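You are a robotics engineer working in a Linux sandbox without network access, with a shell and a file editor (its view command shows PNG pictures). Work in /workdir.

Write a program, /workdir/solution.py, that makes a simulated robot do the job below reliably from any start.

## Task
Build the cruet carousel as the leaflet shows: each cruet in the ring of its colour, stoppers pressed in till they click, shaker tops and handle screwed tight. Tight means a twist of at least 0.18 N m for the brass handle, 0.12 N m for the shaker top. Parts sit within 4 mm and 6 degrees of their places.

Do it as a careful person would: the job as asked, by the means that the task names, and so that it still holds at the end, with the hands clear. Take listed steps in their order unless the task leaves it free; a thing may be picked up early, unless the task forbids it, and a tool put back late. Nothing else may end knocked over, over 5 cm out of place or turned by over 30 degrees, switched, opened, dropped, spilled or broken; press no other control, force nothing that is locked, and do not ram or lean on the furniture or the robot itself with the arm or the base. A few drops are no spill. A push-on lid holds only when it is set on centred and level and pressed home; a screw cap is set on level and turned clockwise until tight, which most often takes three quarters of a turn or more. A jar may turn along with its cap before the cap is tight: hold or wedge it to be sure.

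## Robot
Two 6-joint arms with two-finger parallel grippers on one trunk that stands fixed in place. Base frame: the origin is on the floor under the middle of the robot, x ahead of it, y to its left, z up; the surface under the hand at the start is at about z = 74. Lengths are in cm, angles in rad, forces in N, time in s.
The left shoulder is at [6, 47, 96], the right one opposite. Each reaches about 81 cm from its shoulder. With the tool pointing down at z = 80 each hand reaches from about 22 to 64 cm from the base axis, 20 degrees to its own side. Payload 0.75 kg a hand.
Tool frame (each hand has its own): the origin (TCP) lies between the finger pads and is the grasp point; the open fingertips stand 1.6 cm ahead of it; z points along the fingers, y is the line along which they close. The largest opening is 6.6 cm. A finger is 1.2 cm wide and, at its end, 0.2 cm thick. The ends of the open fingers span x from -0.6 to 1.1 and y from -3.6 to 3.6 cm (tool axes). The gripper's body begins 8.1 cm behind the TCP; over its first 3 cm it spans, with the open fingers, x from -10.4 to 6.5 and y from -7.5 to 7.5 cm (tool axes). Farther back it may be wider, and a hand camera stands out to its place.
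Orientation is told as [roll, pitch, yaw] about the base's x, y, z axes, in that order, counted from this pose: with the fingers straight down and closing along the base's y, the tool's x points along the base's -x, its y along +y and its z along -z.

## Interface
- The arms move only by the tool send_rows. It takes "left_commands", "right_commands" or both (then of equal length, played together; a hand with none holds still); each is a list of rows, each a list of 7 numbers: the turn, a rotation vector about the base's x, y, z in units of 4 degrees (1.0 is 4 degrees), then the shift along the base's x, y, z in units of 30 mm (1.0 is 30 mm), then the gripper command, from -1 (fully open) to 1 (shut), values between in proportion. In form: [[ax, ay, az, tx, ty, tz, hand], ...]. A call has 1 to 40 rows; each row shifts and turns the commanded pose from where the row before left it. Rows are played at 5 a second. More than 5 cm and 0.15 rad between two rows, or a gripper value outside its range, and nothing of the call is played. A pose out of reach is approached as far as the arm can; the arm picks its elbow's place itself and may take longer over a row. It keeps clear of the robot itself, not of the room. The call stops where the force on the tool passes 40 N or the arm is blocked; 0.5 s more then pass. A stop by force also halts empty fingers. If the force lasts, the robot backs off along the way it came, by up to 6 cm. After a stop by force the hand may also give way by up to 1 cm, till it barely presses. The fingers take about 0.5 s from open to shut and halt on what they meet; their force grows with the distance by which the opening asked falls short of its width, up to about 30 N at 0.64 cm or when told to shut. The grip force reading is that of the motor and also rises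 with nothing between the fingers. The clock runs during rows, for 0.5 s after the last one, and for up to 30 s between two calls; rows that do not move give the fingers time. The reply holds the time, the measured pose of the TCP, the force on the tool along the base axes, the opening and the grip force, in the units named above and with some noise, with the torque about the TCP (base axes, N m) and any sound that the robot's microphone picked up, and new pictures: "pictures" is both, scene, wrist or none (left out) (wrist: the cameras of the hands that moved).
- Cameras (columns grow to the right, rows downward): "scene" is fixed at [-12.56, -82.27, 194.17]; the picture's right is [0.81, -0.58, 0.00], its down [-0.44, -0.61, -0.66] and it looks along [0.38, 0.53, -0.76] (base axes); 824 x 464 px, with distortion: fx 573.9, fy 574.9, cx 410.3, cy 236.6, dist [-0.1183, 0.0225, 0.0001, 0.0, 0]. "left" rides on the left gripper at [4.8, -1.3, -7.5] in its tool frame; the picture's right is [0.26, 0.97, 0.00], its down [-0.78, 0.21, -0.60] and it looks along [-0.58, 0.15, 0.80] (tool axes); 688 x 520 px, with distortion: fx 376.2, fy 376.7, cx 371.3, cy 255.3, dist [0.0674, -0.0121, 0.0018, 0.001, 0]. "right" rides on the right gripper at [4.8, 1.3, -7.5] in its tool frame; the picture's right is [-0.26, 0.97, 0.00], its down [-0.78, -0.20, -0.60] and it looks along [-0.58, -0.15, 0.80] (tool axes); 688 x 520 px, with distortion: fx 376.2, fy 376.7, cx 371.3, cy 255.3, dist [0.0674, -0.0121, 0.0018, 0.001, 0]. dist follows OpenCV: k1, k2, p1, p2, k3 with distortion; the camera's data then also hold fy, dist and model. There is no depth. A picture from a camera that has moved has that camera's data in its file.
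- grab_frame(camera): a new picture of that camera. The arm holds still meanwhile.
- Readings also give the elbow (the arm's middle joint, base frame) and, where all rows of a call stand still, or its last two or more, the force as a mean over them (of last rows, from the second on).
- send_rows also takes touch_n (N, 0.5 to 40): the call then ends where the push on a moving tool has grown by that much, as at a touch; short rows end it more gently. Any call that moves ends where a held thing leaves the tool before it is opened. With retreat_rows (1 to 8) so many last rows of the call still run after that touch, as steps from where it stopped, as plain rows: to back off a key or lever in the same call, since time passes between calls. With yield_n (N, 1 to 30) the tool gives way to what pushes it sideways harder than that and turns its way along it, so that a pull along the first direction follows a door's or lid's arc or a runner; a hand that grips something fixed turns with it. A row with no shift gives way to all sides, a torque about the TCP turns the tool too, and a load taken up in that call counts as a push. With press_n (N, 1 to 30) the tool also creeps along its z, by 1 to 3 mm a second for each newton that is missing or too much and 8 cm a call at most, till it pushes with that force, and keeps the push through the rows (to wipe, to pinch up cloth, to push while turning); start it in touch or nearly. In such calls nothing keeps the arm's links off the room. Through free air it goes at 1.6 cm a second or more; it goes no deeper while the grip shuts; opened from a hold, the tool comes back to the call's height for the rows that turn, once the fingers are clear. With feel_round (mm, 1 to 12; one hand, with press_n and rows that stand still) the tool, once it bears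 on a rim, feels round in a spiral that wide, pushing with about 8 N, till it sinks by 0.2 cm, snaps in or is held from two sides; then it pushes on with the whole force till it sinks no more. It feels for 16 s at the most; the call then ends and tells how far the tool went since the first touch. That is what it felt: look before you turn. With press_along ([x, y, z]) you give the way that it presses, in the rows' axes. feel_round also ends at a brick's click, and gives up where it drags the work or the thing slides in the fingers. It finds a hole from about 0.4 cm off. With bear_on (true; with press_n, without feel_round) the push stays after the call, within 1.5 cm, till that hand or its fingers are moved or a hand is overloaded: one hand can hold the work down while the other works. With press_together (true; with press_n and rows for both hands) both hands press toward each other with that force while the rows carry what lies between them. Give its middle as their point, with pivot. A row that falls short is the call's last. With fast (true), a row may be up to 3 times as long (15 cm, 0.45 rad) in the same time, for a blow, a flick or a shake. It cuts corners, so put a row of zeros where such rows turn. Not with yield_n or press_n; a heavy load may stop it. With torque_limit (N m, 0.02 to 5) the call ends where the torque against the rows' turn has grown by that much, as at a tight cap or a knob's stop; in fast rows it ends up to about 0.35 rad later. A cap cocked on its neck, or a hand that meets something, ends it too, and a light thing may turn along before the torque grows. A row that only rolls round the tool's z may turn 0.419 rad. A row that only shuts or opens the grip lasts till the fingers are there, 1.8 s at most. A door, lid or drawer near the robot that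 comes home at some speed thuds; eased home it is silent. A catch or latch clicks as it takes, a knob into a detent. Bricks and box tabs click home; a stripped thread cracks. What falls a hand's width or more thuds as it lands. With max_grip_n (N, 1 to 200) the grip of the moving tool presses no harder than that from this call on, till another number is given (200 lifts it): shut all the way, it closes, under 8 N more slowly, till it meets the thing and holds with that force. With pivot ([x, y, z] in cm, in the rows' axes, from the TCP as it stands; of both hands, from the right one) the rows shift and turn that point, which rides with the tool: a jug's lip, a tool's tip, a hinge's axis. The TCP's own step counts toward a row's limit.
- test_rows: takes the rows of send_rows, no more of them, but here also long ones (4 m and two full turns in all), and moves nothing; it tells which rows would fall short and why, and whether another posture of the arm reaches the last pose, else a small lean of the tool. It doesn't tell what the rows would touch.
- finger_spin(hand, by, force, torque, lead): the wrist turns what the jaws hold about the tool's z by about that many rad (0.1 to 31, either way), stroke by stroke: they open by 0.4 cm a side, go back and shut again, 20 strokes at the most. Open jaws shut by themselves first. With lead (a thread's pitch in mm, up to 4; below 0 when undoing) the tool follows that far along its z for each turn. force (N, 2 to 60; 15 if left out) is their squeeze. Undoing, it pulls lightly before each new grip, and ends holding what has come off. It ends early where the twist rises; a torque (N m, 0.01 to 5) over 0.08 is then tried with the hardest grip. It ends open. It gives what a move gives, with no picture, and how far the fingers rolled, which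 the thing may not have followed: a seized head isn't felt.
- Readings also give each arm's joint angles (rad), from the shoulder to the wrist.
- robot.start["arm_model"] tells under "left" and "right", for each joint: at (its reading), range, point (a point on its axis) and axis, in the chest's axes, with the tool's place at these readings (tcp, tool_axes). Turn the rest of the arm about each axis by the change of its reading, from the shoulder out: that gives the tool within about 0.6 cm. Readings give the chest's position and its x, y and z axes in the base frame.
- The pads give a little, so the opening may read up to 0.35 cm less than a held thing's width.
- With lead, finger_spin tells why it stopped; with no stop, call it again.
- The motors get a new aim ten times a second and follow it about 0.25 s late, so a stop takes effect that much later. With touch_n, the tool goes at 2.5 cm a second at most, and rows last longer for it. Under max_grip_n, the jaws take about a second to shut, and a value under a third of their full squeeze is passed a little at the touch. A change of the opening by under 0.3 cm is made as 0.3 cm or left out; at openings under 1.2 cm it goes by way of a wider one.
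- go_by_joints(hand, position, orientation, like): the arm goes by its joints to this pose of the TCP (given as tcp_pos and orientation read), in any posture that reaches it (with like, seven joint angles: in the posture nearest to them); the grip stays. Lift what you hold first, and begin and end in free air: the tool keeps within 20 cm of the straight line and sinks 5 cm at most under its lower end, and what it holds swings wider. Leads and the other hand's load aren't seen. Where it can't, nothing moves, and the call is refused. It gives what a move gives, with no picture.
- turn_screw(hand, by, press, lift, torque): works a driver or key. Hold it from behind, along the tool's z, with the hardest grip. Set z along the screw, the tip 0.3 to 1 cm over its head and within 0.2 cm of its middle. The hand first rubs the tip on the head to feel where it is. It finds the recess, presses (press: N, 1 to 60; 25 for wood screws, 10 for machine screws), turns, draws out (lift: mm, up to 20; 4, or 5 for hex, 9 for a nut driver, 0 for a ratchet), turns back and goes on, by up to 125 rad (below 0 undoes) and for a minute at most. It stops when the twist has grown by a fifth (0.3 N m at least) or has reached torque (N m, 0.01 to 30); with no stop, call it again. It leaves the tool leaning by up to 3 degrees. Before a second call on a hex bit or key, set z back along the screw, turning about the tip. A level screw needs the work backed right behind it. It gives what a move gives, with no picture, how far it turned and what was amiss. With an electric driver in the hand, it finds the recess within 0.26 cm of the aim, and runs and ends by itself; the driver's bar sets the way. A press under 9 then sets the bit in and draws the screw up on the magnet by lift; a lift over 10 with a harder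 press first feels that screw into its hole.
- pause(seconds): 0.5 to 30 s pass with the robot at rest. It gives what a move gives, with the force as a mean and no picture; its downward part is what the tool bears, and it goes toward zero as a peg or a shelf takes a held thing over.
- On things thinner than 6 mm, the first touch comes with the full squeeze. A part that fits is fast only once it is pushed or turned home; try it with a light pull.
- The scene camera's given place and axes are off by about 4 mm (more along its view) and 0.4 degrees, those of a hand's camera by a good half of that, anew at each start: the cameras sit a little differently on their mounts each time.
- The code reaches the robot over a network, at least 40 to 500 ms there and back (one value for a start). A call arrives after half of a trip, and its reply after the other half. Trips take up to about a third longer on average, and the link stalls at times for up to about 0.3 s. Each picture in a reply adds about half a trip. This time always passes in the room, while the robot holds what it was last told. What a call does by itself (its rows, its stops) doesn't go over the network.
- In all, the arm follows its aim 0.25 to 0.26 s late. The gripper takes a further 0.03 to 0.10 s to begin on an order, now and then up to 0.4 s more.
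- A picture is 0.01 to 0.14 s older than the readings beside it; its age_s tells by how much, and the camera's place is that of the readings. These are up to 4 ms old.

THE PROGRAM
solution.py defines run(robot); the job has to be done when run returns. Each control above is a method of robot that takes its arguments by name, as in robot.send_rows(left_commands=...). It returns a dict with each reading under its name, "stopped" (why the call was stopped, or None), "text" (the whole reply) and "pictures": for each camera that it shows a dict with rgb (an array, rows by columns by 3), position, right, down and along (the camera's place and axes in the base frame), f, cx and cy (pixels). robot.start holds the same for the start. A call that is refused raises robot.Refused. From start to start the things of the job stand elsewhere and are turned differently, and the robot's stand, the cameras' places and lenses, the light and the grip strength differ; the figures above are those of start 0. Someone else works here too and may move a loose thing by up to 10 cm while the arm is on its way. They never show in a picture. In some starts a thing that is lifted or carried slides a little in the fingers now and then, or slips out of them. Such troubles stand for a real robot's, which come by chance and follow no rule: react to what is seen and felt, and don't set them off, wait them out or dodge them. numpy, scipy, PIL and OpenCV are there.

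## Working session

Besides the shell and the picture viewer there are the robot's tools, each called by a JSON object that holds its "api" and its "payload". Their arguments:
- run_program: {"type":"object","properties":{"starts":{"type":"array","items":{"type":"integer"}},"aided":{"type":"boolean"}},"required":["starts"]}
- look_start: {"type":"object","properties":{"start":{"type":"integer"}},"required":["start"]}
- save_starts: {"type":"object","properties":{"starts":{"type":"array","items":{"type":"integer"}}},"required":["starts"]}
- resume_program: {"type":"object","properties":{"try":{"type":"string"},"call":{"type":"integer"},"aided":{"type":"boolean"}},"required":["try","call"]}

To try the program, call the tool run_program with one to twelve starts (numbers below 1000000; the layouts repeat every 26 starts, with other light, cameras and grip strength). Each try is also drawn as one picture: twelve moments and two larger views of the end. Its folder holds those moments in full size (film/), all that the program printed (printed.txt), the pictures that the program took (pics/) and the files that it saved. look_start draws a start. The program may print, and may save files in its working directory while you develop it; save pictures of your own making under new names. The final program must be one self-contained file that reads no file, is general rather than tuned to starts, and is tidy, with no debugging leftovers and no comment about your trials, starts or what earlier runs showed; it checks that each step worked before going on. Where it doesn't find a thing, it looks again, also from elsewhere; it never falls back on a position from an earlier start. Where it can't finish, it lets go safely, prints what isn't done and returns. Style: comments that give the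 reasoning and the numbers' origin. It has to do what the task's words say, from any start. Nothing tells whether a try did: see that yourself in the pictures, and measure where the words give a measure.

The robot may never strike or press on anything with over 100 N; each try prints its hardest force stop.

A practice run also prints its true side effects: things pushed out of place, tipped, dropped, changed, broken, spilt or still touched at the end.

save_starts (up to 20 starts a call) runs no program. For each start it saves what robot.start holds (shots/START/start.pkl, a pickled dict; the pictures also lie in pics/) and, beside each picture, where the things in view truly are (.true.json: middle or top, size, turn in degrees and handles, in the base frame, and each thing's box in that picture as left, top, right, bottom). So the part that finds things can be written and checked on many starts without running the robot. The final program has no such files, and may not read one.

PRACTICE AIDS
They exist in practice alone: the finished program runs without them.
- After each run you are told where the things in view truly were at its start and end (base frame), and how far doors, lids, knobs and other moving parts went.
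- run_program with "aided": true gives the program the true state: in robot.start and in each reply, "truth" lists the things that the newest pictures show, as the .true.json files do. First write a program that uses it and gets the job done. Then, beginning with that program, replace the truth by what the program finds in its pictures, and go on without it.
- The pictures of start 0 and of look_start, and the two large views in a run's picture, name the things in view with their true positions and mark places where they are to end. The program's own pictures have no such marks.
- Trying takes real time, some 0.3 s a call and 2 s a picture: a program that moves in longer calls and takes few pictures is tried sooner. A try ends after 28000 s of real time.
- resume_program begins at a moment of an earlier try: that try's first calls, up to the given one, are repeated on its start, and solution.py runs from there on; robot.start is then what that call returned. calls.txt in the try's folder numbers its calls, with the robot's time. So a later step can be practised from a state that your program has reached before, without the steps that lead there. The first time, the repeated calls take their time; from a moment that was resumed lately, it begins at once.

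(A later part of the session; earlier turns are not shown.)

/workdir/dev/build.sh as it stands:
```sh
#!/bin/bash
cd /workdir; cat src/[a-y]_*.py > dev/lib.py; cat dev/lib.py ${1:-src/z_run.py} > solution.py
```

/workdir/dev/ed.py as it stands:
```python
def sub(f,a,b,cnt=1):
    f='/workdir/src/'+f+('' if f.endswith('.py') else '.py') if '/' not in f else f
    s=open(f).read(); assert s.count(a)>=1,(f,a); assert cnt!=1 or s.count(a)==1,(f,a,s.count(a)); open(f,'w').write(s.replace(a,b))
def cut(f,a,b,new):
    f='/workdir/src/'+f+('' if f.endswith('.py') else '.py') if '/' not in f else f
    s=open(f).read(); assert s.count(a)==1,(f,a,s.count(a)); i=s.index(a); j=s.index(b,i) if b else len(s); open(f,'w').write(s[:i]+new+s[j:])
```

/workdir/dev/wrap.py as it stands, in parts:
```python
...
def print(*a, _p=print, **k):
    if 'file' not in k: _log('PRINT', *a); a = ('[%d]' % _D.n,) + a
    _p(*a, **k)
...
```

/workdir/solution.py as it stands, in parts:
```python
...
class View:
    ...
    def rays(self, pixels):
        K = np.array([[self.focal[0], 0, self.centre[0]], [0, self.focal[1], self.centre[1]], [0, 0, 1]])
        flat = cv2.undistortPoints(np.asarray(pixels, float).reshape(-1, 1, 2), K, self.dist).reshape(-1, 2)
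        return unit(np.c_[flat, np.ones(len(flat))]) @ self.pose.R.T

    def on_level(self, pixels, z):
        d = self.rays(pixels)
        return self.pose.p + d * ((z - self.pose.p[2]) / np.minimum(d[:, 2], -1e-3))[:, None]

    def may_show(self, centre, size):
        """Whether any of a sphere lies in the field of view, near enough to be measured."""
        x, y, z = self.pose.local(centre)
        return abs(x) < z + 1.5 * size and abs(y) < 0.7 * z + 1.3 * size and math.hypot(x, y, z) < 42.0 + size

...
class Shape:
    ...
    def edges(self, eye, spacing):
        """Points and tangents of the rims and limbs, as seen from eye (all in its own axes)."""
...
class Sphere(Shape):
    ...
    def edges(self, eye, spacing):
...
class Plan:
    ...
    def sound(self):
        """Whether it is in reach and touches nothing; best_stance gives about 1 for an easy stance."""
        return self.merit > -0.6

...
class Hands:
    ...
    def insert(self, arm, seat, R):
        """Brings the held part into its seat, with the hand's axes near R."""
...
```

```bash
cd /workdir; cat src/i_work.py; cat src/h_plan.py
```

```text
OVER_TRAYS = TRAY + 9.0 + TIP_Z  # with the tool this high, the fingertips pass over the tallest loose part
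LEVEL = 1.43  # the lean of a hand that lies level: its camera then clears a tray, and its housing the other hand


class Bench:
    """What stands where, and the hands' ways between it."""

    def __init__(self, link):
        self.link = link
        self.arms = self.left, self.right = Arm(link, "left"), Arm(link, "right")
        self.observer = None  # the arm whose camera watches the other's work
        self.holder = None  # the arm that holds a shaker for the other
        self.forget()

    def forget(self):
        self.things, self.trays = [], []
        # As posts: the table, and the plate that the arms stand on, which ends at x = 20 with its top at 83.3.
        self.fixtures = np.array([[45.0, 0.0, 200.0, TABLE], [20.6 - 1000.0, 0.0, 1000.0, 83.5]])

    def other(self, arm):
        return self.left if arm is self.right else self.right

    def add_fixtures(self, points, radius, top):
        each = np.ones(len(points))
        self.fixtures = np.r_[self.fixtures, np.c_[points[:, :2], each * radius, each * top]]

    def posts(self, *left_out):
        held = [arm.held for arm in self.arms]
        posts = [self.fixtures] + [t.posts() for t in self.things if t not in (*held, *left_out)]
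        if self.holder:
            x, y, z = self.holder.pose().apply(BODY_POINTS).T
            posts.append(np.c_[x, y, np.ones(len(x)), z + 0.5])
        return np.concatenate(posts)

    def clearance(self, arm, pose, posts):
        """How far the hand is from the posts: with what it holds, or empty at any opening, as that may change."""
        if arm.held:
            points = [BODY_POINTS, finger_points(arm.opening), arm.hold.apply(arm.held.skin())]
        else:
            points = [BODY_POINTS] + [finger_points(opening) for opening in (0.0, FULL_OPENING / 2, FULL_OPENING)]
        return gap(pose.apply(np.concatenate(points)), posts)

    def clear_above(self, arm, pose, room=1.2):
        """The lowest pose straight above this one that leaves the hand that much room."""
        posts = self.posts()
        for rise in np.arange(0.0, 25.0, 0.5):
            if self.clearance(arm, pose.shifted(UP * rise), posts) >= room:
                break
        return pose.shifted(UP * rise)

    def rise(self, arm):
        """Lifts the hand straight up till it is clear of everything."""
        arm.move(arm.within_reach(self.clear_above(arm, arm.pose())), pace=1.2)

    def route(self, arm, goal):
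        """Poses on the way to goal: straight up, and over at the lowest height that is clear."""
        ends, posts = (arm.pose(), goal), self.posts()
        lowest = min(end.p[2] for end in ends)
        # Someone may have moved a part: the empty hand keeps above them all.
        for level in (lowest if arm.held else max(lowest, OVER_TRAYS)) + np.arange(0.0, 30.0, 1.5):
            tops = [arm.within_reach(end.shifted(UP * (level - end.p[2]))) if level > end.p[2] else end for end in ends]
            first = arm.joints() if tops[0] is ends[0] else arm.joints_for(tops[0])
            last = arm.joints_for(tops[1])
            if first is None or last is None:
                continue
            poses = [arm.chain.true_pose(q) for q in arm.way(first, last, 2.0)]
            # The arm strays by up to a centimetre on a long way, less so near its ends.
            rooms = [0.9 + 0.3 * min(np.linalg.norm(pose.p - end.p) for end in ends) for pose in poses]
            if all(self.clearance(arm, pose, posts) > min(2.0, room) for pose, room in zip(poses, rooms)):
                return [top for top, end in zip(tops, ends) if top is not end]
        raise Trouble("no clear way for the %s hand" % arm.side)

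    def travel(self, arm, goal):
        other = self.other(arm)
        if self.observer is arm:
            # Where the hands have crossed, the one that came last has to leave first.
            if (arm.pose().p[1] - other.pose().p[1]) * arm.sign < 10.0:
                self.park(other)
            self.observer = None
        arm.move(*self.route(arm, goal), goal)

    def home(self, arm, bend=1.0):
        """Where a hand waits: on its own side, out of the other's way and above the tray."""
        if bend > 0:
            return Pose([33.0, 40.0 * arm.sign, 97.0], attitude(0.0))
        return Pose([52.0, 38.0 * arm.sign, 99.0], attitude(-0.2 * arm.sign, LEVEL))

    def park(self, arm, bend=1.0):
        """Takes a hand home, and bends its wrist as given."""
        if np.linalg.norm(arm.pose().p - self.home(arm, arm.bend).p) > 3.0:
            self.travel(arm, self.home(arm, arm.bend))
        if arm.bend != bend:
            arm.bend_over(self.home(arm, bend))

    def make_way(self, arm, pose):
        """Parks the other hand unless it is well to its own side of where this one is going."""
        other = self.other(arm)
        if ((other.pose().p[1] - pose.apply(BODY_POINTS)[:, 1]) * other.sign).min() < 16.0:
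            self.park(other)

    def back_off(self, arm):
        """Swings an empty hand some 8 cm round its shoulder, away from the other arm, whose way it bars."""
        other = self.other(arm)
        skin = cKDTree(other.skin(other.joints()))
        poses = [self.clear_above(arm, swung(arm.pose(), arm.chain.shoulder, angle)) for angle in (0.15, -0.15)]
        arm.move(max(map(arm.within_reach, poses), key=lambda p: skin.query(arm.skin(arm.must_reach(p)))[0].min()))

    def sweep(self, arm, poses):
        """Points on an arm as it goes through these poses, rises from the last and goes home."""
        poses = [*poses, arm.within_reach(poses[-1].shifted(UP * 6.0)), self.home(arm)]
        joints = [q for q in map(arm.joints_for, poses) if q is not None]
        if len(joints) > 1:
            joints += arm.way(*joints[-2:], 4.0)[::3]
        return np.concatenate([arm.skin(q) for q in joints])

    def watch(self, worker, point, poses):
        """Sets the other hand's camera to see a point from another side, while the worker is in these poses.

        One camera alone tells a distance along its view only by size.
        """
        arm, posts = self.other(worker), self.posts()
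        if arm is self.holder:
            return
        sweep = cKDTree(self.sweep(worker, poses))
        ring = np.array([point + heading(a) for a in np.arange(12) * math.pi / 6])
        around = [thing for thing in self.things if thing is not worker.held and 2.5 < thing.away(point) < 20]
        tool, best = poses[0], (-math.inf, None)
        arm.ask_opening(FULL_OPENING)
        for distance, lean, swing in itertools.product((27.0, 33.0), (0.55, 0.3), (0.0, 0.35, -0.35, 0.7, -0.7)):
            pose = arm.facing(point, distance, arm.bearing(point) + swing, lean)
            q = arm.joints_for(pose)
            if arm.reach_left(pose) < 1.0 or q is None or self.clearance(arm, pose, posts) < 2.5:
                continue
            eye = pose.apply(arm.eye)
            hidden = [thing.blocks(ring, eye) for thing in around]
            hidden += [hull_blocks(planes, tool.local(ring), tool.local(eye), 0.1) for planes in hand_hulls(3.0)]
            apart = sweep.query(arm.skin(q), distance_upper_bound=5.0)[0].min()
            angle = np.linalg.norm(np.cross(unit(eye - point), unit(tool.apply(worker.eye) - point)))
            merit = (0.5 * angle - np.any(hidden, axis=0).mean() - 0.03 * distance - 0.15 * abs(swing)
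                     + min(0.0, apart - 5.0) - 0.01 * np.linalg.norm(pose.p - arm.pose().p))
            best = max(best, (merit, pose), key=lambda b: b[0])
        if best[0] < -3.0:
            return self.park(arm)
        if np.linalg.norm(best[1].p - arm.pose().p) > 1.5:
            if (worker.pose().p[1] - best[1].p[1]) * worker.sign < 21.0:
                self.park(worker)
            self.travel(arm, best[1])
        self.observer = arm

    def views(self, arm):
        """New pictures of this hand's camera and, if it is watching, the other's."""
        views = [arm.look()]
        if self.observer is self.other(arm):
            views.append(self.observer.look())
            views[1].other_hands.append((views[0].tool, hand_hulls(arm.opening)))
        if self.holder:
            views[0].other_hands.append((self.holder.pose(), hand_hulls(self.holder.opening)))
        if arm.held:
            arm.held.pose = views[0].tool @ arm.hold
        return views

    def view_of(self, point, distance, swing=0.0):
        """A picture of a place from the nearer hand, as steeply from above as it reaches; [] if none does."""
        for arm in sorted(self.arms, key=lambda a: a.distance(point)):
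            arm.ask_opening(FULL_OPENING)
            for lean in (-0.25, 0.0, 0.2, 0.4, 0.6, 0.8):
                pose = self.clear_above(arm, arm.facing(point, distance, arm.bearing(point) + swing, lean), 2.5)
                if arm.reach_left(pose) > 1.0 and arm.joints_for(pose) is not None:
                    self.make_way(arm, pose)
                    self.travel(arm, pose)
                    self.observer = None
                    return [arm.look()]
        return []

    def plan(self, thing, frames, rise):
        """The best way to take a part and to put it into one of these frames, coming down by rise."""
        best, kind = Plan(), thing.kind
        around, own = self.posts(thing), thing.posts()
        if thing.upright() and frames[0].tilt() < 0.1:
            grips = [(grip_pose(kind, lean), lean) for lean in (0.0, 0.15, 0.3, 0.45, 0.6, 0.75, 0.9, 1.05)]
        else:  # a turn is best shared evenly between taking and putting
            even = (thing.pose.tilt() + frames[0].tilt()) / 2
            grips = [(side_grip(kind, sign * (even + more)), abs(more))
                     for more in (0.0, 0.12, -0.12, 0.3, -0.3, 0.5, -0.5) for sign in (1, -1)]
        for spare, (grip, cost), arm in itertools.product(SPARES, grips, self.arms):
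            cost, openings = cost + SPARES[spare], (GRIPS[kind][0], open_for(kind, spare))
            if best.merit > 2.4 - cost:  # more than any stances can give
                continue
            merit, take = best_stance(arm, frames_of(thing), grip, openings, around, own, 6.0)
            if merit + 1.25 - cost > best.merit and take:
                more, put = best_stance(arm, frames, grip, [GRIPS[kind][0] + RELEASE], around, None, rise)
                # Either stance touching something spoils the plan.
                merit = merit + more - cost + 3.0 * (min(merit, 0.0) + min(more, 0.0))
                if merit > best.merit:
                    best = Plan(merit, arm, grip, openings[1], take, put)
        return best


# Per kind: the width gripped, the lowest height on the part that a fingertip may come to, and the
# height at which it is best gripped (cm above its underside).
GRIPS = {
    "foot": (1.2, 2.0, 3.4),
    "cage": (2.8, 1.15, 1.5),
    "ball": (2.0, 0.7, 1.0),
    "platter": (3.38, 1.3, 2.4),
    "collar": (2.8, 0.13, 0.5),
    "handle": (2.5, 4.2, 5.25),
    "pepper": (4.0, 2.0, 3.3),
    "salt": (4.0, 2.0, 3.3),
    "chilli": (4.0, 2.2, 3.5),
    "vinegar": (4.0, 2.4, 3.7),
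    "soy": (4.0, 2.4, 3.7),
    "lid": (1.38, 1.45, 2.05),
    "stopper": (2.2, 1.1, 1.7),
    "top": (3.32, 0.3, 0.9),
}


def grip_pose(kind, lean, x=PAD_X):
    """The tool's pose in a part's own axes when it holds the part with this lean, at x across the pads."""
    _, lowest, best = GRIPS[kind]
    corner = 0.6 * abs(math.sin(lean))  # a leaning fingertip dips by half its width
    depth = float(np.clip((best - lowest - corner) / math.cos(lean), 0.2, TIP_Z))
    R = attitude(0.0, lean)
    return Pose(UP * (lowest + corner + depth * math.cos(lean)) - R @ [x, 0.0, TIP_Z - depth], R)


def side_grip(kind, lean):
    """Like grip_pose, for turning a part over: the fingertips keep 2 mm off the ground, whether it lies or stands."""
    width, _, best = GRIPS[kind]
    sine, cosine = abs(math.sin(lean)), math.cos(lean)
    height = best - 0.15
    below = height if cosine > 0 else KINDS[kind][0][0].height - height
    lying = (width / 2 - 0.2 - 0.6 * abs(cosine)) / sine
    standing = (below - 0.2 - 0.6 * sine) / max(abs(cosine), 0.01)
    depth = min(TIP_Z, lying, standing)
    R = attitude(0.0, lean)
    return Pose(UP * height - R @ [PAD_X, 0.0, TIP_Z - max(depth, 0.2)], R)


def gap(points, posts, above=1.0):
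    """The least distance from points to posts (x, y, radius, top); height over a post counts above times."""
    low, high = points.min(axis=0), points.max(axis=0)
    grown = posts[:, 2:3] + 3.0
    posts = posts[((posts[:, :2] > low[:2] - grown) & (posts[:, :2] < high[:2] + grown)).all(axis=1)
                  & (posts[:, 3] > low[2] - 3.0)]
    if not len(posts):
        return 3.0
    points = points[points[:, 2] < posts[:, 3].max() + 3.0]
    beside = np.hypot(points[:, :1] - posts[:, 0], points[:, 1:2] - posts[:, 1]) - posts[:, 2]
    over = (points[:, 2:] - posts[:, 3]) * above
    return min(3.0, float(np.where((beside > 0) & (over > 0), np.hypot(beside, over), np.maximum(beside, over)).min()))


def hand_gap(pose, openings, posts, own=None):
    """How clear of the posts the hand is at these openings; of the gripped part's own, only its body has to be.

    Fingertips may come close above a surface: heights are well known, and a touch there does no harm.
    """
    body = gap(pose.apply(BODY_POINTS), posts if own is None else np.r_[posts, own])
    fingers = np.concatenate([finger_points(opening) for opening in openings])
    return min(gap(pose.apply(fingers), posts, above=6.0), body - 0.4)


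def frames_at(point, axis=UP):
    """The axes that a part at point, along axis, can be given for gripping it, as it is round.

    For one that stands they differ in yaw. Round one that lies the fingers have to close level,
    which leaves two.
    """
    if abs(axis[2]) > 0.94:
        axis, ys = UP * np.sign(axis[2]), [heading(math.pi / 2 + k * math.pi / 12) for k in range(24)]
    else:
        ys = [sign * unit(np.cross(UP, axis)) for sign in (1.0, -1.0)]
    return [Pose(point, np.c_[np.cross(y, axis), y, axis]) for y in ys]


def frames_of(thing):
    return frames_at(thing.pose.p, thing.pose.R[:, 2])


def best_stance(arm, frames, grip, openings, posts, own, rise):
    """Among a part's frames the one in which the hand is best off: (merit, frame).

    The hand has to reach it, also rise higher up, and to keep clear on the way down.
    """
    best = (-math.inf, None)
    for frame in frames:
        pose = frame @ grip
        left = min(arm.reach_left(pose), arm.reach_left(pose.shifted(UP * rise)))
        q = arm.joints_for(pose) if left > 0 else None
        if q is None:
            continue
        # Best are postures near the plain one, which leave the wrist room to turn either way.
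        merit = 0.04 * min(left, 6.0) - 0.07 * abs(q[5]) - 0.1 * abs(q[3]) - max(0.0, 0.45 - q[4])
        if merit + 1.0 > best[0]:
            clear = min(hand_gap(pose.shifted(UP * up), openings, posts, own) for up in (0.0, 2.5))
            merit += min(clear, 0.5) + 0.5 * min(clear, 1.0) + 4.0 * min(clear - 0.25, 0.0)
            best = max(best, (merit, frame), key=lambda b: b[0])
    return best


class Plan:
    """How a part is to be moved: the arm, the grip, the opening, and the part's frames where it is taken and put."""

    def __init__(self, merit=-math.inf, arm=None, grip=None, opening=None, take=None, put=None):
        self.merit, self.arm, self.grip, self.opening, self.take, self.put = merit, arm, grip, opening, take, put

    def sound(self):
        """Whether it is in reach and touches nothing; best_stance gives about 1 for an easy stance."""
        return self.merit > -0.6

    def bearable(self):
        """Whether the hand brushes nothing by more than 2 mm, which is the margin in the posts' sizes."""
        return self.merit > -7.5


def open_for(kind, spare=0.8):
    """The opening on the way down to a part, with so much to spare on each side."""
    return min(GRIPS[kind][0] + 2 * spare, FULL_OPENING)


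SPARES = {0.8: 0.0, 0.5: 0.3, 0.3: 0.6}  # where room is short it may be less: what each costs in merit
RELEASE = 1.0  # the fingers open by this much to let go
```

```bash
cd /workdir; python - <<'EOF'
f='src/a_kin.py'; s=open(f).read()
doc='''"""Builds the cruet carousel in the leaflet's order, and checks each step by sight, touch or sound.

The arms' readings are off by several degrees, so the hands first survey the table, and the arms are
calibrated from these pictures. Parts are found by fitting their known sections to the pictures' edges.
While one hand sets a part in, the other's camera watches from the side. Threads are turned till the
wrist feels the twist that the task asks for, and stoppers are pressed till the click is heard.

Lengths are in cm, angles in rad and forces in N; places are in the base frame.
"""
'''
if not s.startswith('"""'): open(f,'w').write(doc+s)
EOF
dev/build.sh; python - <<'EOF'
import ast,builtins,symtable,sys
sys.path.insert(0,'/workdir')
import solution as S
src=open('/workdir/solution.py').read()
def walk(t):
    for s in t.get_symbols():
        if s.is_global() and s.is_referenced() and not hasattr(S,s.get_name()) and not hasattr(builtins,s.get_name()): print('undefined',s.get_name(),t.get_name())
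    for c in t.get_children(): walk(c)
walk(symtable.symtable(src,'s','exec'))
import re
T=ast.parse(src)
for n in ast.walk(T):
    if isinstance(n,(ast.FunctionDef,ast.ClassDef)) and not n.name.startswith('__') and len(re.findall(r'\b'+n.name+r'\b',src))<2: print('unused',n.name)
print('ok')
EOF
awk 'length>120' solution.py; rm -rf __pycache__; mkdir -p dev/src_old11; cp src/*.py dev/src_old11/; cp solution.py dev/solution_v11.py; md5sum solution.py
python -c "print([(s,s%26) for s in (104,107,110,113,114,119,121,123,126,129)])"
```

```text
undefined block top
unused on_level
ok
d97e6b09f186748b03d146a79acd795d  solution.py
[(104, 0), (107, 3), (110, 6), (113, 9), (114, 10), (119, 15), (121, 17), (123, 19), (126, 22), (129, 25)]
```

```bash
cd /workdir; grep -n -w "block" solution.py; grep -n -B3 -A8 "def on_level" solution.py; grep -n "on_level" dev/*.py | grep -v "^dev/lib\|solution_v" | head -3; python -m timeit -n1 -r1 pass; grep -n -B6 -A8 -w "block" src/c_calib.py | head -60
```

```text
208:    return [np.c_[block.planes[:, :3] * [1.0, sign, 1.0], block.planes[:, 3] - block.planes[:, 1] * opening / 2]
209:            for sign in (1.0, -1.0) for block in FINGER]
213:    return finger_hulls(opening) + [block.planes for block in BODY]
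217:    one = np.concatenate([block.points for block in FINGER]) + [0.0, opening / 2, 0.0]
221:BODY_POINTS = np.concatenate([block.points for block in BODY])
263:        base = np.block([[np.eye(3), -skew(self.pose.p - self.chain.shoulder)], [np.zeros((3, 3)), np.eye(3)]])
2834:        things = [thing for thing in things if thing.away(centre) < 10.0] or things  # it may block a seat
288-        flat = cv2.undistortPoints(np.asarray(pixels, float).reshape(-1, 1, 2), K, self.dist).reshape(-1, 2)
289-        return unit(np.c_[flat, np.ones(len(flat))]) @ self.pose.R.T
290-
291:    def on_level(self, pixels, z):
292-        d = self.rays(pixels)
293-        return self.pose.p + d * ((z - self.pose.p[2]) / np.minimum(d[:, 2], -1e-3))[:, None]
294-
295-    def may_show(self, centre, size):
296-        """Whether any of a sphere lies in the field of view, near enough to be measured."""
297-        x, y, z = self.pose.local(centre)
298-        return abs(x) < z + 1.5 * size and abs(y) < 0.7 * z + 1.3 * size and math.hypot(x, y, z) < 42.0 + size
299-
dev/t29.py:4:for z in(81,83.3): print(z,v.on_level(P,z)[:,:2].ravel())
1 loop, best of 1: 690 nsec per loop
```

```bash
cd /workdir/dev; cat > /tmp/e3.py <<'EOF'
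from ed import *
cut('b_view','    def on_level(self','    def may_show(self','')
EOF
PYTHONPATH=.:$PYTHONPATH python /tmp/e3.py; cd ..; dev/build.sh; grep -c "rays(" solution.py; python -m py_compile solution.py; rm -rf __pycache__; cp src/*.py dev/src_old11/; cp solution.py dev/solution_v11.py; md5sum solution.py
```

```text
6
e7a1861e51cc7b15069ca333018b08cd  solution.py
```

{"api": "run_program", "payload": {"starts": [104,105,106,107,108,109,110,111,112,113], "aided": false}}

```text
start 104: the program ran to its end; ended at 1869 s after 963 calls; force stops 0; side effects: none; picture: runs/038_start104/film.png
truly, at the start (base frame, cm): carousel foot middle [45.5, -11.8, 78.6], turned 74.0 degrees; ball cage middle [53.6, -49.0, 75.4], turned -90.0 degrees; steel ball middle [31.0, 28.3, 75.5], turned -91.0 degrees; steel ball middle [30.9, 23.7, 75.5], turned -91.0 degrees; steel ball middle [30.8, 19.1, 75.5], turned -91.0 degrees; steel ball middle [34.8, 26.9, 75.5], turned -64.0 degrees; steel ball middle [30.7, 9.9, 75.5], turned -91.0 degrees; steel ball middle [30.6, 5.3, 75.5], turned -91.0 degrees; bamboo platter middle [47.7, 12.8, 76.1], turned -91.0 degrees; brass collar middle [41.7, 27.2, 74.9], turned -39.0 degrees; soy bottle middle [56.0, -31.3, 78.3], turned -126.0 degrees; vinegar bottle middle [57.3, -37.7, 78.3], turned -90.0 degrees; chilli pot middle [49.3, -30.3, 76.9], turned -90.0 degrees; chilli pot lid middle [33.0, -30.2, 75.9], turned -89.0 degrees; salt shaker middle [49.3, -37.7, 77.5], turned -90.0 degrees; pepper shaker middle [41.0, -30.3, 77.5], turned -90.0 degrees
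truly, at the end (base frame, cm): carousel foot middle [31.9, -8.5, 78.6], turned 90.0 degrees; ball cage middle [32.0, -8.6, 76.5], turned 126.0 degrees; bamboo platter middle [31.9, -8.6, 79.2], turned 132.0 degrees; brass collar middle [31.9, -8.5, 81.3], turned -170.0 degrees; soy bottle middle [26.9, -13.1, 82.4], turned 129.0 degrees; vinegar bottle middle [34.6, -14.7, 82.4], turned 147.0 degrees; chilli pot middle [38.6, -7.9, 81.0], turned 104.0 degrees; chilli pot lid middle [38.6, -7.9, 84.1], turned -168.0 degrees; salt shaker middle [33.4, -2.0, 81.6], turned -175.0 degrees; pepper shaker middle [25.9, -5.1, 81.6], turned 174.0 degrees; brass handle middle [31.9, -8.5, 84.8], turned -67.0 degrees; bottle stopper middle [34.6, -14.7, 86.5], turned 161.0 degrees; bottle stopper middle [26.9, -13.1, 86.5], turned 178.0 degrees; shaker top middle [33.4, -2.0, 84.1], turned -102.0 degrees; shaker top middle [25.9, -5.1, 84.1], turned -98.0 degrees; cruet tray middle [44.8, -41.5, 74.6], turned -90.0 degrees
Easing the handle, since it has jammed short of its seat.
Easing the handle, since it has jammed short of its seat.
The carousel is built.

start 105: the program ran to its end; ended at 1757 s after 948 calls; force stops 0; side effects: none; picture: runs/038_start105/film.png
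truly, at the start (base frame, cm): carousel foot middle [36.4, -3.1, 78.6], turned 101.0 degrees; ball cage middle [48.6, -39.0, 75.4], turned -90.0 degrees; steel ball middle [33.0, 38.5, 75.5], turned 160.0 degrees; steel ball middle [28.9, 33.7, 75.5], turned -120.0 degrees; steel ball middle [26.3, 28.8, 75.5], turned -90.0 degrees; steel ball middle [26.3, 24.2, 75.5], turned -90.0 degrees; steel ball middle [26.3, 19.6, 75.5], turned -90.0 degrees; steel ball middle [26.3, 15.0, 75.5], turned -90.0 degrees; bamboo platter middle [43.3, 22.7, 76.1], turned -90.0 degrees; brass collar middle [39.4, 38.8, 74.9], turned -94.0 degrees; soy bottle middle [51.9, -27.0, 78.3], turned 170.0 degrees; vinegar bottle middle [37.8, -43.1, 78.3], turned 108.0 degrees; chilli pot middle [44.3, -20.3, 76.9], turned -90.0 degrees; chilli pot lid middle [38.9, -28.9, 75.9], turned -106.0 degrees; salt shaker middle [45.1, -28.9, 77.5], turned 72.0 degrees; pepper shaker middle [37.8, -18.7, 77.5], turned 8.0 degrees
truly, at the end (base frame, cm): carousel foot middle [34.3, -1.6, 78.6], turned 102.0 degrees; ball cage middle [34.4, -1.6, 76.5], turned -78.0 degrees; bamboo platter middle [34.3, -1.7, 79.2], turned -174.0 degrees; brass collar middle [34.3, -1.6, 81.3], turned -90.0 degrees; soy bottle middle [35.0, -8.4, 82.4], turned 98.0 degrees; vinegar bottle middle [41.0, -3.1, 82.4], turned -97.0 degrees; chilli pot middle [37.6, 4.2, 81.0], turned 170.0 degrees; chilli pot lid middle [37.7, 4.2, 84.1], turned 19.0 degrees; salt shaker middle [29.7, 3.4, 81.6], turned 35.0 degrees; pepper shaker middle [28.0, -4.4, 81.6], turned -43.0 degrees; brass handle middle [34.3, -1.6, 84.8], turned -180.0 degrees; bottle stopper middle [41.0, -3.1, 86.5], turned 81.0 degrees; bottle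 stopper middle [35.0, -8.4, 86.5], turned 165.0 degrees; shaker top middle [28.0, -4.4, 84.1], turned -70.0 degrees; shaker top middle [29.7, 3.4, 84.1], turned 19.0 degrees; cruet tray middle [39.8, -31.5, 74.6], turned -90.0 degrees
Looking again, since the platter slipped out of the hand.
The carousel is built.

start 106: the program ran to its end; ended at 1689 s after 866 calls; force stops 0; side effects: none; picture: runs/038_start106/film.png
truly, at the start (base frame, cm): carousel foot middle [44.5, -7.8, 78.6], turned -72.0 degrees; ball cage middle [53.0, -43.5, 75.4], turned -88.0 degrees; steel ball middle [31.3, 33.0, 75.5], turned -90.0 degrees; steel ball middle [35.1, 22.7, 75.5], turned -67.0 degrees; steel ball middle [35.1, 28.5, 75.5], turned 152.0 degrees; steel ball middle [31.3, 19.2, 75.5], turned -90.0 degrees; steel ball middle [31.3, 14.6, 75.5], turned -90.0 degrees; steel ball middle [31.3, 10.0, 75.5], turned -90.0 degrees; bamboo platter middle [48.3, 17.7, 76.1], turned -90.0 degrees; brass collar middle [40.3, 32.5, 74.9], turned -90.0 degrees; soy bottle middle [55.9, -24.7, 78.3], turned -88.0 degrees; vinegar bottle middle [29.2, -27.0, 78.3], turned 110.0 degrees; chilli pot middle [36.4, -31.2, 76.9], turned 82.0 degrees; chilli pot lid middle [38.7, -49.1, 75.9], turned 85.0 degrees; salt shaker middle [48.3, -32.4, 77.5], turned -88.0 degrees; pepper shaker middle [42.4, -29.7, 77.5], turned 0.0 degrees
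truly, at the end (base frame, cm): carousel foot middle [31.3, -3.6, 78.6], turned -60.0 degrees; bamboo platter middle [31.3, -3.6, 79.2], turned 156.0 degrees; brass collar middle [31.3, -3.6, 81.3], turned -158.0 degrees; soy bottle middle [28.4, -9.8, 82.4], turned 173.0 degrees; vinegar bottle middle [36.3, -8.1, 82.4], turned 73.0 degrees; chilli pot middle [37.3, -0.3, 81.0], turned -62.0 degrees; chilli pot lid middle [37.2, -0.3, 84.1], turned 60.0 degrees; salt shaker middle [30.0, 3.0, 81.6], turned -144.0 degrees; pepper shaker middle [24.5, -2.9, 81.6], turned -61.0 degrees; brass handle middle [31.3, -3.6, 84.8], turned -68.0 degrees; bottle stopper middle [28.4, -9.8, 86.5], turned 48.0 degrees; bottle stopper middle [36.3, -8.1, 86.5], turned -29.0 degrees; shaker top middle [30.0, 3.0, 84.1], turned -23.0 degrees; shaker top middle [24.5, -2.9, 84.1], turned -8.0 degrees; cruet tray middle [43.9, -36.4, 74.6], turned -88.0 degrees; bearing tray middle [44.8, 21.5, 74.6], turned -90.0 degrees
The carousel is built.

start 107: the program ran to its end; ended at 2118 s after 1039 calls; force stops 0; side effects: none; picture: runs/038_start107/film.png
truly, at the start (base frame, cm): carousel foot middle [51.4, 6.6, 78.6], turned 9.0 degrees; ball cage middle [63.6, -29.0, 75.4], turned -90.0 degrees; steel ball middle [55.6, 48.7, 75.5], turned -129.0 degrees; steel ball middle [45.6, 35.2, 75.5], turned 106.0 degrees; steel ball middle [41.3, 38.8, 75.5], turned -90.0 degrees; steel ball middle [41.3, 34.2, 75.5], turned -90.0 degrees; steel ball middle [41.3, 29.6, 75.5], turned -90.0 degrees; steel ball middle [41.3, 25.0, 75.5], turned -90.0 degrees; bamboo platter middle [58.3, 32.7, 76.1], turned -90.0 degrees; brass collar middle [46.0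, 47.3, 74.9], turned -124.0 degrees; soy bottle middle [67.3, -10.3, 78.3], turned -90.0 degrees; vinegar bottle middle [67.3, -17.7, 78.3], turned -90.0 degrees; chilli pot middle [59.3, -10.3, 76.9], turned -90.0 degrees; chilli pot lid middle [51.0, -17.7, 75.9], turned -90.0 degrees; salt shaker middle [59.3, -17.7, 77.5], turned -90.0 degrees; pepper shaker middle [44.1, -9.4, 77.5], turned -124.0 degrees
truly, at the end (base frame, cm): carousel foot middle [42.2, 3.9, 78.6], turned 9.0 degrees; bamboo platter middle [42.2, 4.0, 79.2], turned -139.0 degrees; brass collar middle [42.2, 3.9, 81.3], turned 178.0 degrees; soy bottle middle [46.7, -1.2, 82.4], turned -38.0 degrees; vinegar bottle middle [48.6, 6.7, 82.4], turned 49.0 degrees; chilli pot middle [41.6, 10.8, 81.0], turned -117.0 degrees; chilli pot lid middle [41.6, 10.9, 84.1], turned 60.0 degrees; salt shaker middle [35.5, 5.5, 81.6], turned -90.0 degrees; pepper shaker middle [38.8, -1.8, 81.6], turned -168.0 degrees; brass handle middle [42.2, 3.9, 84.8], turned -48.0 degrees; bottle stopper middle [48.6, 6.7, 86.5], turned 163.0 degrees; bottle stopper middle [46.7, -1.2, 86.5], turned 153.0 degrees; shaker top middle [35.5, 5.5, 84.1], turned 94.0 degrees; shaker top middle [38.8, -1.8, 84.1], turned 115.0 degrees; bearing tray middle [54.8, 36.5, 74.6], turned -90.0 degrees; cruet tray middle [54.8, -21.5, 74.6], turned -90.0 degrees
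Looking again, since there is no clear grip for the stopper.
Looking again, since the fingers missed the stopper.
The carousel is built.

start 108: the program ran to its end; ended at 1854 s after 917 calls; force stops 0; side effects: none; picture: runs/038_start108/film.png
truly, at the start (base frame, cm): carousel foot middle [49.3, -8.3, 78.6], turned -3.0 degrees; ball cage middle [61.8, -44.0, 75.4], turned 166.0 degrees; steel ball middle [45.5, 33.1, 75.5], turned 99.0 degrees; steel ball middle [46.1, 22.8, 75.5], turned 12.0 degrees; steel ball middle [44.6, 27.8, 75.5], turned 17.0 degrees; steel ball middle [41.3, 19.2, 75.5], turned -90.0 degrees; steel ball middle [41.3, 14.6, 75.5], turned -90.0 degrees; steel ball middle [41.3, 10.0, 75.5], turned -90.0 degrees; bamboo platter middle [58.3, 17.7, 76.1], turned -90.0 degrees; brass collar middle [66.6, 34.0, 74.9], turned -111.0 degrees; soy bottle middle [65.1, -23.5, 78.3], turned -86.0 degrees; vinegar bottle middle [65.0, -31.8, 78.3], turned 3.0 degrees; chilli pot middle [57.9, -23.9, 76.9], turned 87.0 degrees; chilli pot lid middle [49.3, -32.0, 75.9], turned -86.0 degrees; salt shaker middle [57.7, -32.2, 77.5], turned -29.0 degrees; pepper shaker middle [48.8, -24.6, 77.5], turned -86.0 degrees
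truly, at the end (base frame, cm): carousel foot middle [40.3, -3.3, 78.6], turned 8.0 degrees; bamboo platter middle [40.2, -3.4, 79.2], turned -168.0 degrees; brass collar middle [40.3, -3.3, 81.3], turned -116.0 degrees; soy bottle middle [41.7, -10.0, 82.4], turned -102.0 degrees; vinegar bottle middle [47.0, -4.0, 82.4], turned 166.0 degrees; chilli pot middle [43.0, 2.8, 81.0], turned 25.0 degrees; chilli pot lid middle [43.0, 2.8, 84.1], turned 47.0 degrees; salt shaker middle [35.1, 1.2, 81.6], turned -49.0 degrees; pepper shaker middle [34.3, -6.8, 81.6], turned -128.0 degrees; brass handle middle [40.3, -3.3, 84.8], turned 179.0 degrees; bottle stopper middle [47.0, -4.0, 86.5], turned 35.0 degrees; bottle stopper middle [41.7, -10.0, 86.5], turned -11.0 degrees; shaker top middle [35.1, 1.2, 84.1], turned 104.0 degrees; shaker top middle [34.3, -6.8, 84.1], turned 86.0 degrees; cruet tray middle [53.4, -35.5, 74.6], turned -86.0 degrees; bearing tray middle [54.8, 21.5, 74.6], turned -90.0 degrees
The carousel is built.

start 109: the program ran to its end; ended at 2038 s after 1086 calls; force stops 0; side effects: none; picture: runs/038_start109/film.png
truly, at the start (base frame, cm): carousel foot middle [53.8, 1.1, 78.6], turned -78.0 degrees; ball cage middle [63.6, -34.0, 75.4], turned -90.0 degrees; steel ball middle [41.3, 43.0, 75.5], turned -90.0 degrees; steel ball middle [41.3, 38.4, 75.5], turned -90.0 degrees; steel ball middle [41.3, 33.8, 75.5], turned -90.0 degrees; steel ball middle [45.0, 31.5, 75.5], turned -55.0 degrees; steel ball middle [41.3, 24.6, 75.5], turned -90.0 degrees; steel ball middle [41.3, 20.0, 75.5], turned -90.0 degrees; bamboo platter middle [58.3, 27.7, 76.1], turned -90.0 degrees; brass collar middle [57.8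, 43.2, 74.9], turned -25.0 degrees; soy bottle middle [57.7, -15.0, 78.3], turned 85.0 degrees; vinegar bottle middle [67.3, -22.7, 78.3], turned -90.0 degrees; chilli pot middle [47.9, -39.3, 76.9], turned 95.0 degrees; chilli pot lid middle [44.2, -18.0, 75.9], turned -68.0 degrees; salt shaker middle [57.7, -22.7, 77.5], turned -13.0 degrees; pepper shaker middle [51.0, -15.3, 77.5], turned -90.0 degrees
truly, at the end (base frame, cm): bamboo platter middle [42.5, -1.5, 79.2], turned 138.0 degrees; soy bottle middle [38.1, -6.5, 82.4], turned 20.0 degrees; vinegar bottle middle [46.0, -7.3, 82.4], turned 98.0 degrees; chilli pot middle [49.3, -0.1, 81.0], turned -76.0 degrees; chilli pot lid middle [49.4, -0.1, 84.1], turned 92.0 degrees; salt shaker middle [43.4, 5.3, 81.6], turned -109.0 degrees; pepper shaker middle [36.4, 1.3, 81.6], turned 176.0 degrees; brass handle middle [42.5, -1.5, 84.8], turned 146.0 degrees; bottle stopper middle [38.1, -6.5, 86.5], turned 175.0 degrees; bottle stopper middle [46.0, -7.3, 86.5], turned 127.0 degrees; shaker top middle [43.4, 5.3, 84.1], turned 42.0 degrees; shaker top middle [36.4, 1.3, 84.1], turned 114.0 degrees; bearing tray middle [54.8, 31.5, 74.6], turned -90.0 degrees; cruet tray middle [54.8, -26.5, 74.6], turned -90.0 degrees
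Looking again, since the salt is not where it was.
The carousel is built.

start 110: the program ran to its end; ended at 1897 s after 967 calls; force stops 1, the hardest at 40 N; side effects: none; picture: runs/038_start110/film.png
truly, at the start (base frame, cm): carousel foot middle [51.7, -10.5, 78.6], turned -83.0 degrees; ball cage middle [58.6, -49.0, 75.4], turned -90.0 degrees; steel ball middle [39.9, 12.9, 75.5], turned 2.0 degrees; steel ball middle [39.9, 25.4, 75.5], turned -41.0 degrees; steel ball middle [44.7, 25.5, 75.5], turned 53.0 degrees; steel ball middle [35.5, 14.1, 75.5], turned -88.0 degrees; steel ball middle [35.6, 9.5, 75.5], turned -88.0 degrees; steel ball middle [35.7, 4.9, 75.5], turned -88.0 degrees; bamboo platter middle [52.5, 13.1, 76.1], turned -88.0 degrees; brass collar middle [49.5, 27.6, 74.9], turned 147.0 degrees; soy bottle middle [62.3, -30.3, 78.3], turned -90.0 degrees; vinegar bottle middle [62.3, -37.7, 78.3], turned -90.0 degrees; chilli pot middle [47.0, -53.6, 76.9], turned -58.0 degrees; chilli pot lid middle [43.1, -36.4, 75.9], turned 169.0 degrees; salt shaker middle [54.3, -37.7, 77.5], turned -90.0 degrees; pepper shaker middle [48.6, -28.4, 77.5], turned 12.0 degrees
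truly, at the end (base frame, cm): carousel foot middle [36.3, -9.4, 78.6], turned -71.0 degrees; bamboo platter middle [36.2, -9.5, 79.2], turned 154.0 degrees; brass collar middle [36.3, -9.4, 81.3], turned 98.0 degrees; soy bottle middle [33.3, -15.5, 82.4], turned -96.0 degrees; vinegar bottle middle [41.1, -14.1, 82.4], turned -174.0 degrees; chilli pot middle [42.2, -6.2, 81.0], turned -157.0 degrees; chilli pot lid middle [42.1, -6.2, 84.1], turned 115.0 degrees; salt shaker middle [35.0, -2.8, 81.6], turned -149.0 degrees; pepper shaker middle [29.5, -8.6, 81.6], turned -67.0 degrees; brass handle middle [36.3, -9.4, 84.8], turned -170.0 degrees; bottle stopper middle [33.3, -15.5, 86.5], turned 129.0 degrees; bottle stopper middle [41.1, -14.1, 86.5], turned -28.0 degrees; shaker top middle [35.0, -2.8, 84.1], turned -95.0 degrees; shaker top middle [29.5, -8.6, 84.1], turned 68.0 degrees; cruet tray middle [49.8, -41.5, 74.6], turned -90.0 degrees; bearing tray middle [48.9, 16.8, 74.6], turned -88.0 degrees
Looking again, since the chilli does not lie in the hand as it should.
The carousel is built.

start 111: the program ran to its end; ended at 2370 s after 1093 calls; force stops 0; side effects: none; picture: runs/038_start111/film.png
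truly, at the start (base frame, cm): carousel foot middle [43.7, 2.1, 78.6], turned 176.0 degrees; ball cage middle [58.6, -34.0, 75.4], turned -90.0 degrees; steel ball middle [50.3, 42.4, 75.5], turned -84.0 degrees; steel ball middle [46.0, 40.9, 75.5], turned 14.0 degrees; steel ball middle [40.2, 36.9, 75.5], turned 59.0 degrees; steel ball middle [40.5, 32.7, 75.5], turned -29.0 degrees; steel ball middle [36.3, 24.6, 75.5], turned -90.0 degrees; steel ball middle [36.3, 20.0, 75.5], turned -90.0 degrees; bamboo platter middle [53.3, 27.7, 76.1], turned -90.0 degrees; brass collar middle [61.8, 43.3, 74.9], turned -41.0 degrees; soy bottle middle [60.3, -16.1, 78.3], turned -7.0 degrees; vinegar bottle middle [63.5, -22.3, 78.3], turned 24.0 degrees; chilli pot middle [54.3, -15.3, 76.9], turned -90.0 degrees; chilli pot lid middle [46.0, -22.7, 75.9], turned -90.0 degrees; salt shaker middle [56.7, -24.0, 77.5], turned 105.0 degrees; pepper shaker middle [46.0, -15.3, 77.5], turned -90.0 degrees
truly, at the end (base frame, cm): carousel foot middle [38.5, -1.4, 78.6], turned 166.0 degrees; bamboo platter middle [38.5, -1.4, 79.2], turned -168.0 degrees; brass collar middle [38.5, -1.4, 81.3], turned 155.0 degrees; soy bottle middle [39.9, -8.1, 82.4], turned -24.0 degrees; vinegar bottle middle [45.3, -2.3, 82.4], turned -88.0 degrees; chilli pot middle [41.3, 4.9, 81.0], turned 137.0 degrees; chilli pot lid middle [41.3, 4.8, 84.1], turned 136.0 degrees; salt shaker middle [33.5, 3.2, 81.6], turned 91.0 degrees; pepper shaker middle [32.5, -4.8, 81.6], turned -110.0 degrees; brass handle middle [38.5, -1.4, 84.8], turned 162.0 degrees; bottle stopper middle [45.3, -2.3, 86.5], turned -84.0 degrees; bottle stopper middle [39.9, -8.1, 86.5], turned 7.0 degrees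; shaker top middle [32.5, -4.8, 84.1], turned -105.0 degrees; shaker top middle [33.5, 3.2, 84.1], turned -35.0 degrees; bearing tray middle [49.8, 31.5, 74.6], turned -90.0 degrees; cruet tray middle [49.8, -26.5, 74.6], turned -90.0 degrees
Easing the handle, since it has jammed short of its seat.
Easing the handle, since it has jammed short of its seat.
The carousel is built.

start 112: the program ran to its end; ended at 1948 s after 964 calls; force stops 0; side effects: none; picture: runs/038_start112/film.png
truly, at the start (base frame, cm): carousel foot middle [45.2, -2.4, 78.6], turned -172.0 degrees; ball cage middle [56.1, -40.1, 75.4], turned 14.0 degrees; steel ball middle [36.3, 38.0, 75.5], turned -90.0 degrees; steel ball middle [39.0, 24.1, 75.5], turned 171.0 degrees; steel ball middle [40.7, 34.5, 75.5], turned -162.0 degrees; steel ball middle [40.6, 30.2, 75.5], turned 75.0 degrees; steel ball middle [36.3, 19.6, 75.5], turned -90.0 degrees; steel ball middle [36.3, 15.0, 75.5], turned -90.0 degrees; bamboo platter middle [53.3, 22.7, 76.1], turned -90.0 degrees; brass collar middle [51.2, 36.2, 74.9], turned 91.0 degrees; soy bottle middle [60.5, -18.5, 78.3], turned -66.0 degrees; vinegar bottle middle [62.3, -27.7, 78.3], turned -90.0 degrees; chilli pot middle [54.3, -20.3, 76.9], turned -90.0 degrees; chilli pot lid middle [44.6, -26.1, 75.9], turned -100.0 degrees; salt shaker middle [54.3, -27.7, 77.5], turned -90.0 degrees; pepper shaker middle [47.0, -19.5, 77.5], turned 116.0 degrees
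truly, at the end (base frame, cm): bamboo platter middle [37.1, 0.4, 79.2], turned -75.0 degrees; brass collar middle [37.0, 0.4, 81.3], turned 49.0 degrees; soy bottle middle [43.6, 2.1, 82.4], turned 16.0 degrees; vinegar bottle middle [37.4, 7.3, 82.4], turned -119.0 degrees; chilli pot middle [30.6, 2.9, 81.0], turned -134.0 degrees; chilli pot lid middle [30.6, 2.9, 84.1], turned -143.0 degrees; salt shaker middle [32.8, -5.0, 81.6], turned -27.0 degrees; pepper shaker middle [40.8, -5.3, 81.6], turned -154.0 degrees; brass handle middle [37.0, 0.4, 84.8], turned -127.0 degrees; bottle stopper middle [43.6, 2.1, 86.5], turned 48.0 degrees; bottle stopper middle [37.4, 7.3, 86.5], turned -135.0 degrees; shaker top middle [40.8, -5.3, 84.1], turned 168.0 degrees; shaker top middle [32.8, -5.0, 84.1], turned 80.0 degrees; cruet tray middle [49.8, -31.5, 74.6], turned -90.0 degrees; bearing tray middle [49.8, 26.5, 74.6], turned -90.0 degrees
The carousel is built.

start 113: the program ran to its end; ended at 2026 s after 1035 calls; force stops 0; side effects: none; picture: runs/038_start113/film.png
truly, at the start (base frame, cm): carousel foot middle [57.4, -5.2, 78.6], turned -170.0 degrees; ball cage middle [68.6, -44.0, 75.4], turned -90.0 degrees; steel ball middle [46.3, 33.0, 75.5], turned -90.0 degrees; steel ball middle [50.3, 22.1, 75.5], turned -49.0 degrees; steel ball middle [46.3, 23.8, 75.5], turned -90.0 degrees; steel ball middle [46.3, 19.2, 75.5], turned -90.0 degrees; steel ball middle [46.3, 14.6, 75.5], turned -90.0 degrees; steel ball middle [46.3, 10.0, 75.5], turned -90.0 degrees; bamboo platter middle [63.3, 17.7, 76.1], turned -90.0 degrees; brass collar middle [61.2, 34.1, 74.9], turned 150.0 degrees; soy bottle middle [71.6, -27.2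, 78.3], turned -2.0 degrees; vinegar bottle middle [72.3, -32.7, 78.3], turned -90.0 degrees; chilli pot middle [63.0, -23.4, 76.9], turned 42.0 degrees; chilli pot lid middle [53.2, -33.6, 75.9], turned 160.0 degrees; salt shaker middle [53.3, -48.4, 77.5], turned 32.0 degrees; pepper shaker middle [56.0, -25.3, 77.5], turned -90.0 degrees
truly, at the end (base frame, cm): carousel foot middle [47.7, -4.8, 78.6], turned -169.0 degrees; bamboo platter middle [47.7, -4.7, 79.2], turned 162.0 degrees; brass collar middle [47.7, -4.8, 81.3], turned 180.0 degrees; soy bottle middle [45.5, -11.3, 82.4], turned -5.0 degrees; vinegar bottle middle [53.2, -8.8, 82.4], turned 58.0 degrees; chilli pot middle [53.3, -0.7, 81.0], turned -51.0 degrees; chilli pot lid middle [53.3, -0.7, 84.1], turned -58.0 degrees; salt shaker middle [45.6, 1.8, 81.6], turned -28.0 degrees; pepper shaker middle [41.0, -4.7, 81.6], turned -160.0 degrees; brass handle middle [47.7, -4.8, 84.8], turned 28.0 degrees; bottle stopper middle [53.2, -8.8, 86.5], turned -167.0 degrees; bottle stopper middle [45.5, -11.3, 86.5], turned 37.0 degrees; shaker top middle [41.0, -4.7, 84.1], turned -57.0 degrees; shaker top middle [45.6, 1.8, 84.1], turned 171.0 degrees; cruet tray middle [59.8, -36.5, 74.6], turned -90.0 degrees; bearing tray middle [59.8, 21.5, 74.6], turned -90.0 degrees
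The carousel is built.
```

```bash
cd /workdir; ls runs/038_start104 runs/038_start104/film; head -c 1500 runs/038_start104/calls.txt; echo; tail -n 5 runs/038_start104/calls.txt | cut -c1-400; cat dev/z2.py
```

```text
runs/038_start104:
calls.txt
film
film.png
pics
printed.txt
solution.py

runs/038_start104/film:
00_0s.png
01_43s.png
02_139s.png
03_222s.png
04_314s.png
05_444s.png
06_615s.png
07_856s.png
08_1118s.png
09_1383s.png
10_1624s.png
11_1869s.png
1 3.3 s send_rows
2 3.4 s grab_frame
3 3.7 s grab_frame
4 7.0 s send_rows
5 7.2 s grab_frame
6 7.5 s grab_frame
7 10.8 s send_rows
8 11.0 s grab_frame
9 11.3 s grab_frame
10 14.3 s send_rows
11 14.5 s grab_frame
12 14.7 s grab_frame
13 20.2 s send_rows
14 20.4 s grab_frame
15 20.6 s grab_frame
16 23.6 s send_rows
17 23.8 s grab_frame
18 24.0 s grab_frame
19 26.2 s send_rows
20 26.4 s grab_frame
21 26.7 s grab_frame
22 29.5 s send_rows
23 29.7 s grab_frame
24 29.9 s grab_frame
25 35.4 s send_rows
26 35.5 s grab_frame
27 35.8 s grab_frame
28 39.0 s send_rows
29 39.1 s grab_frame
30 39.4 s grab_frame
31 42.8 s send_rows
32 42.9 s grab_frame
33 43.1 s grab_frame
34 46.5 s send_rows
35 46.7 s grab_frame
36 46.9 s grab_frame
37 74.4 s send_rows
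38 74.6 s grab_frame
39 77.1 s send_rows
40 77.2 s grab_frame
41 79.9 s send_rows
42 80.0 s grab_frame
43 83.0 s send_rows
44 83.2 s grab_frame
45 85.0 s send_rows
46 85.1 s grab_frame
47 88.5 s send_rows
48 88.7 s grab_frame
49 92.3 s send_rows
50 92.5 s grab_frame
51 96.1 s send_rows
52 96.2 s grab_frame
53 129.6 s send_rows
54 133.1 s send_rows
55 133.3 s grab_frame
56 133.5 s grab_frame
57 134.7 s send_rows
58 139.0 s send_rows
59 141.1 s send_rows
60 142.2 s send_rows
61 147.9 s send_rows
62 149.2 s send_rows
63 150.3 s send_rows
64 153.0 s send_rows
65 154.3 s send_rows
66 155.2 s send_rows
67 156.5 s send_rows
68 157.3 s send_rows
69 161.6 s send_rows
70 164.2 s send_rows
71 164.4 s grab_frame
72 166.3 s send_rows
73 166.5 s grab_fram
959 1862.7 s send_rows
960 1863.6 s send_rows
961 1864.9 s send_rows
962 1865.8 s send_rows
963 1869.0 s send_rows
from v import *
ims=[]
for d in sorted(glob.glob('/workdir/runs/%s*'%sys.argv[1])):
    R=Run(os.path.basename(d)); V,T,L=R.snap(10**6)
    foot=[t for t in T if t.kind=='foot'][0]
    for v in V[:2]:
        im=zoom(v,foot.pose.p+UP*7,12,320,()); cv2.putText(im,f'{R.s}:{v.n}',(3,12),0,.45,(0,255,255),1); ims.append(im)
cv2.imwrite('/workdir/v/a.png',mont(ims,4))
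```

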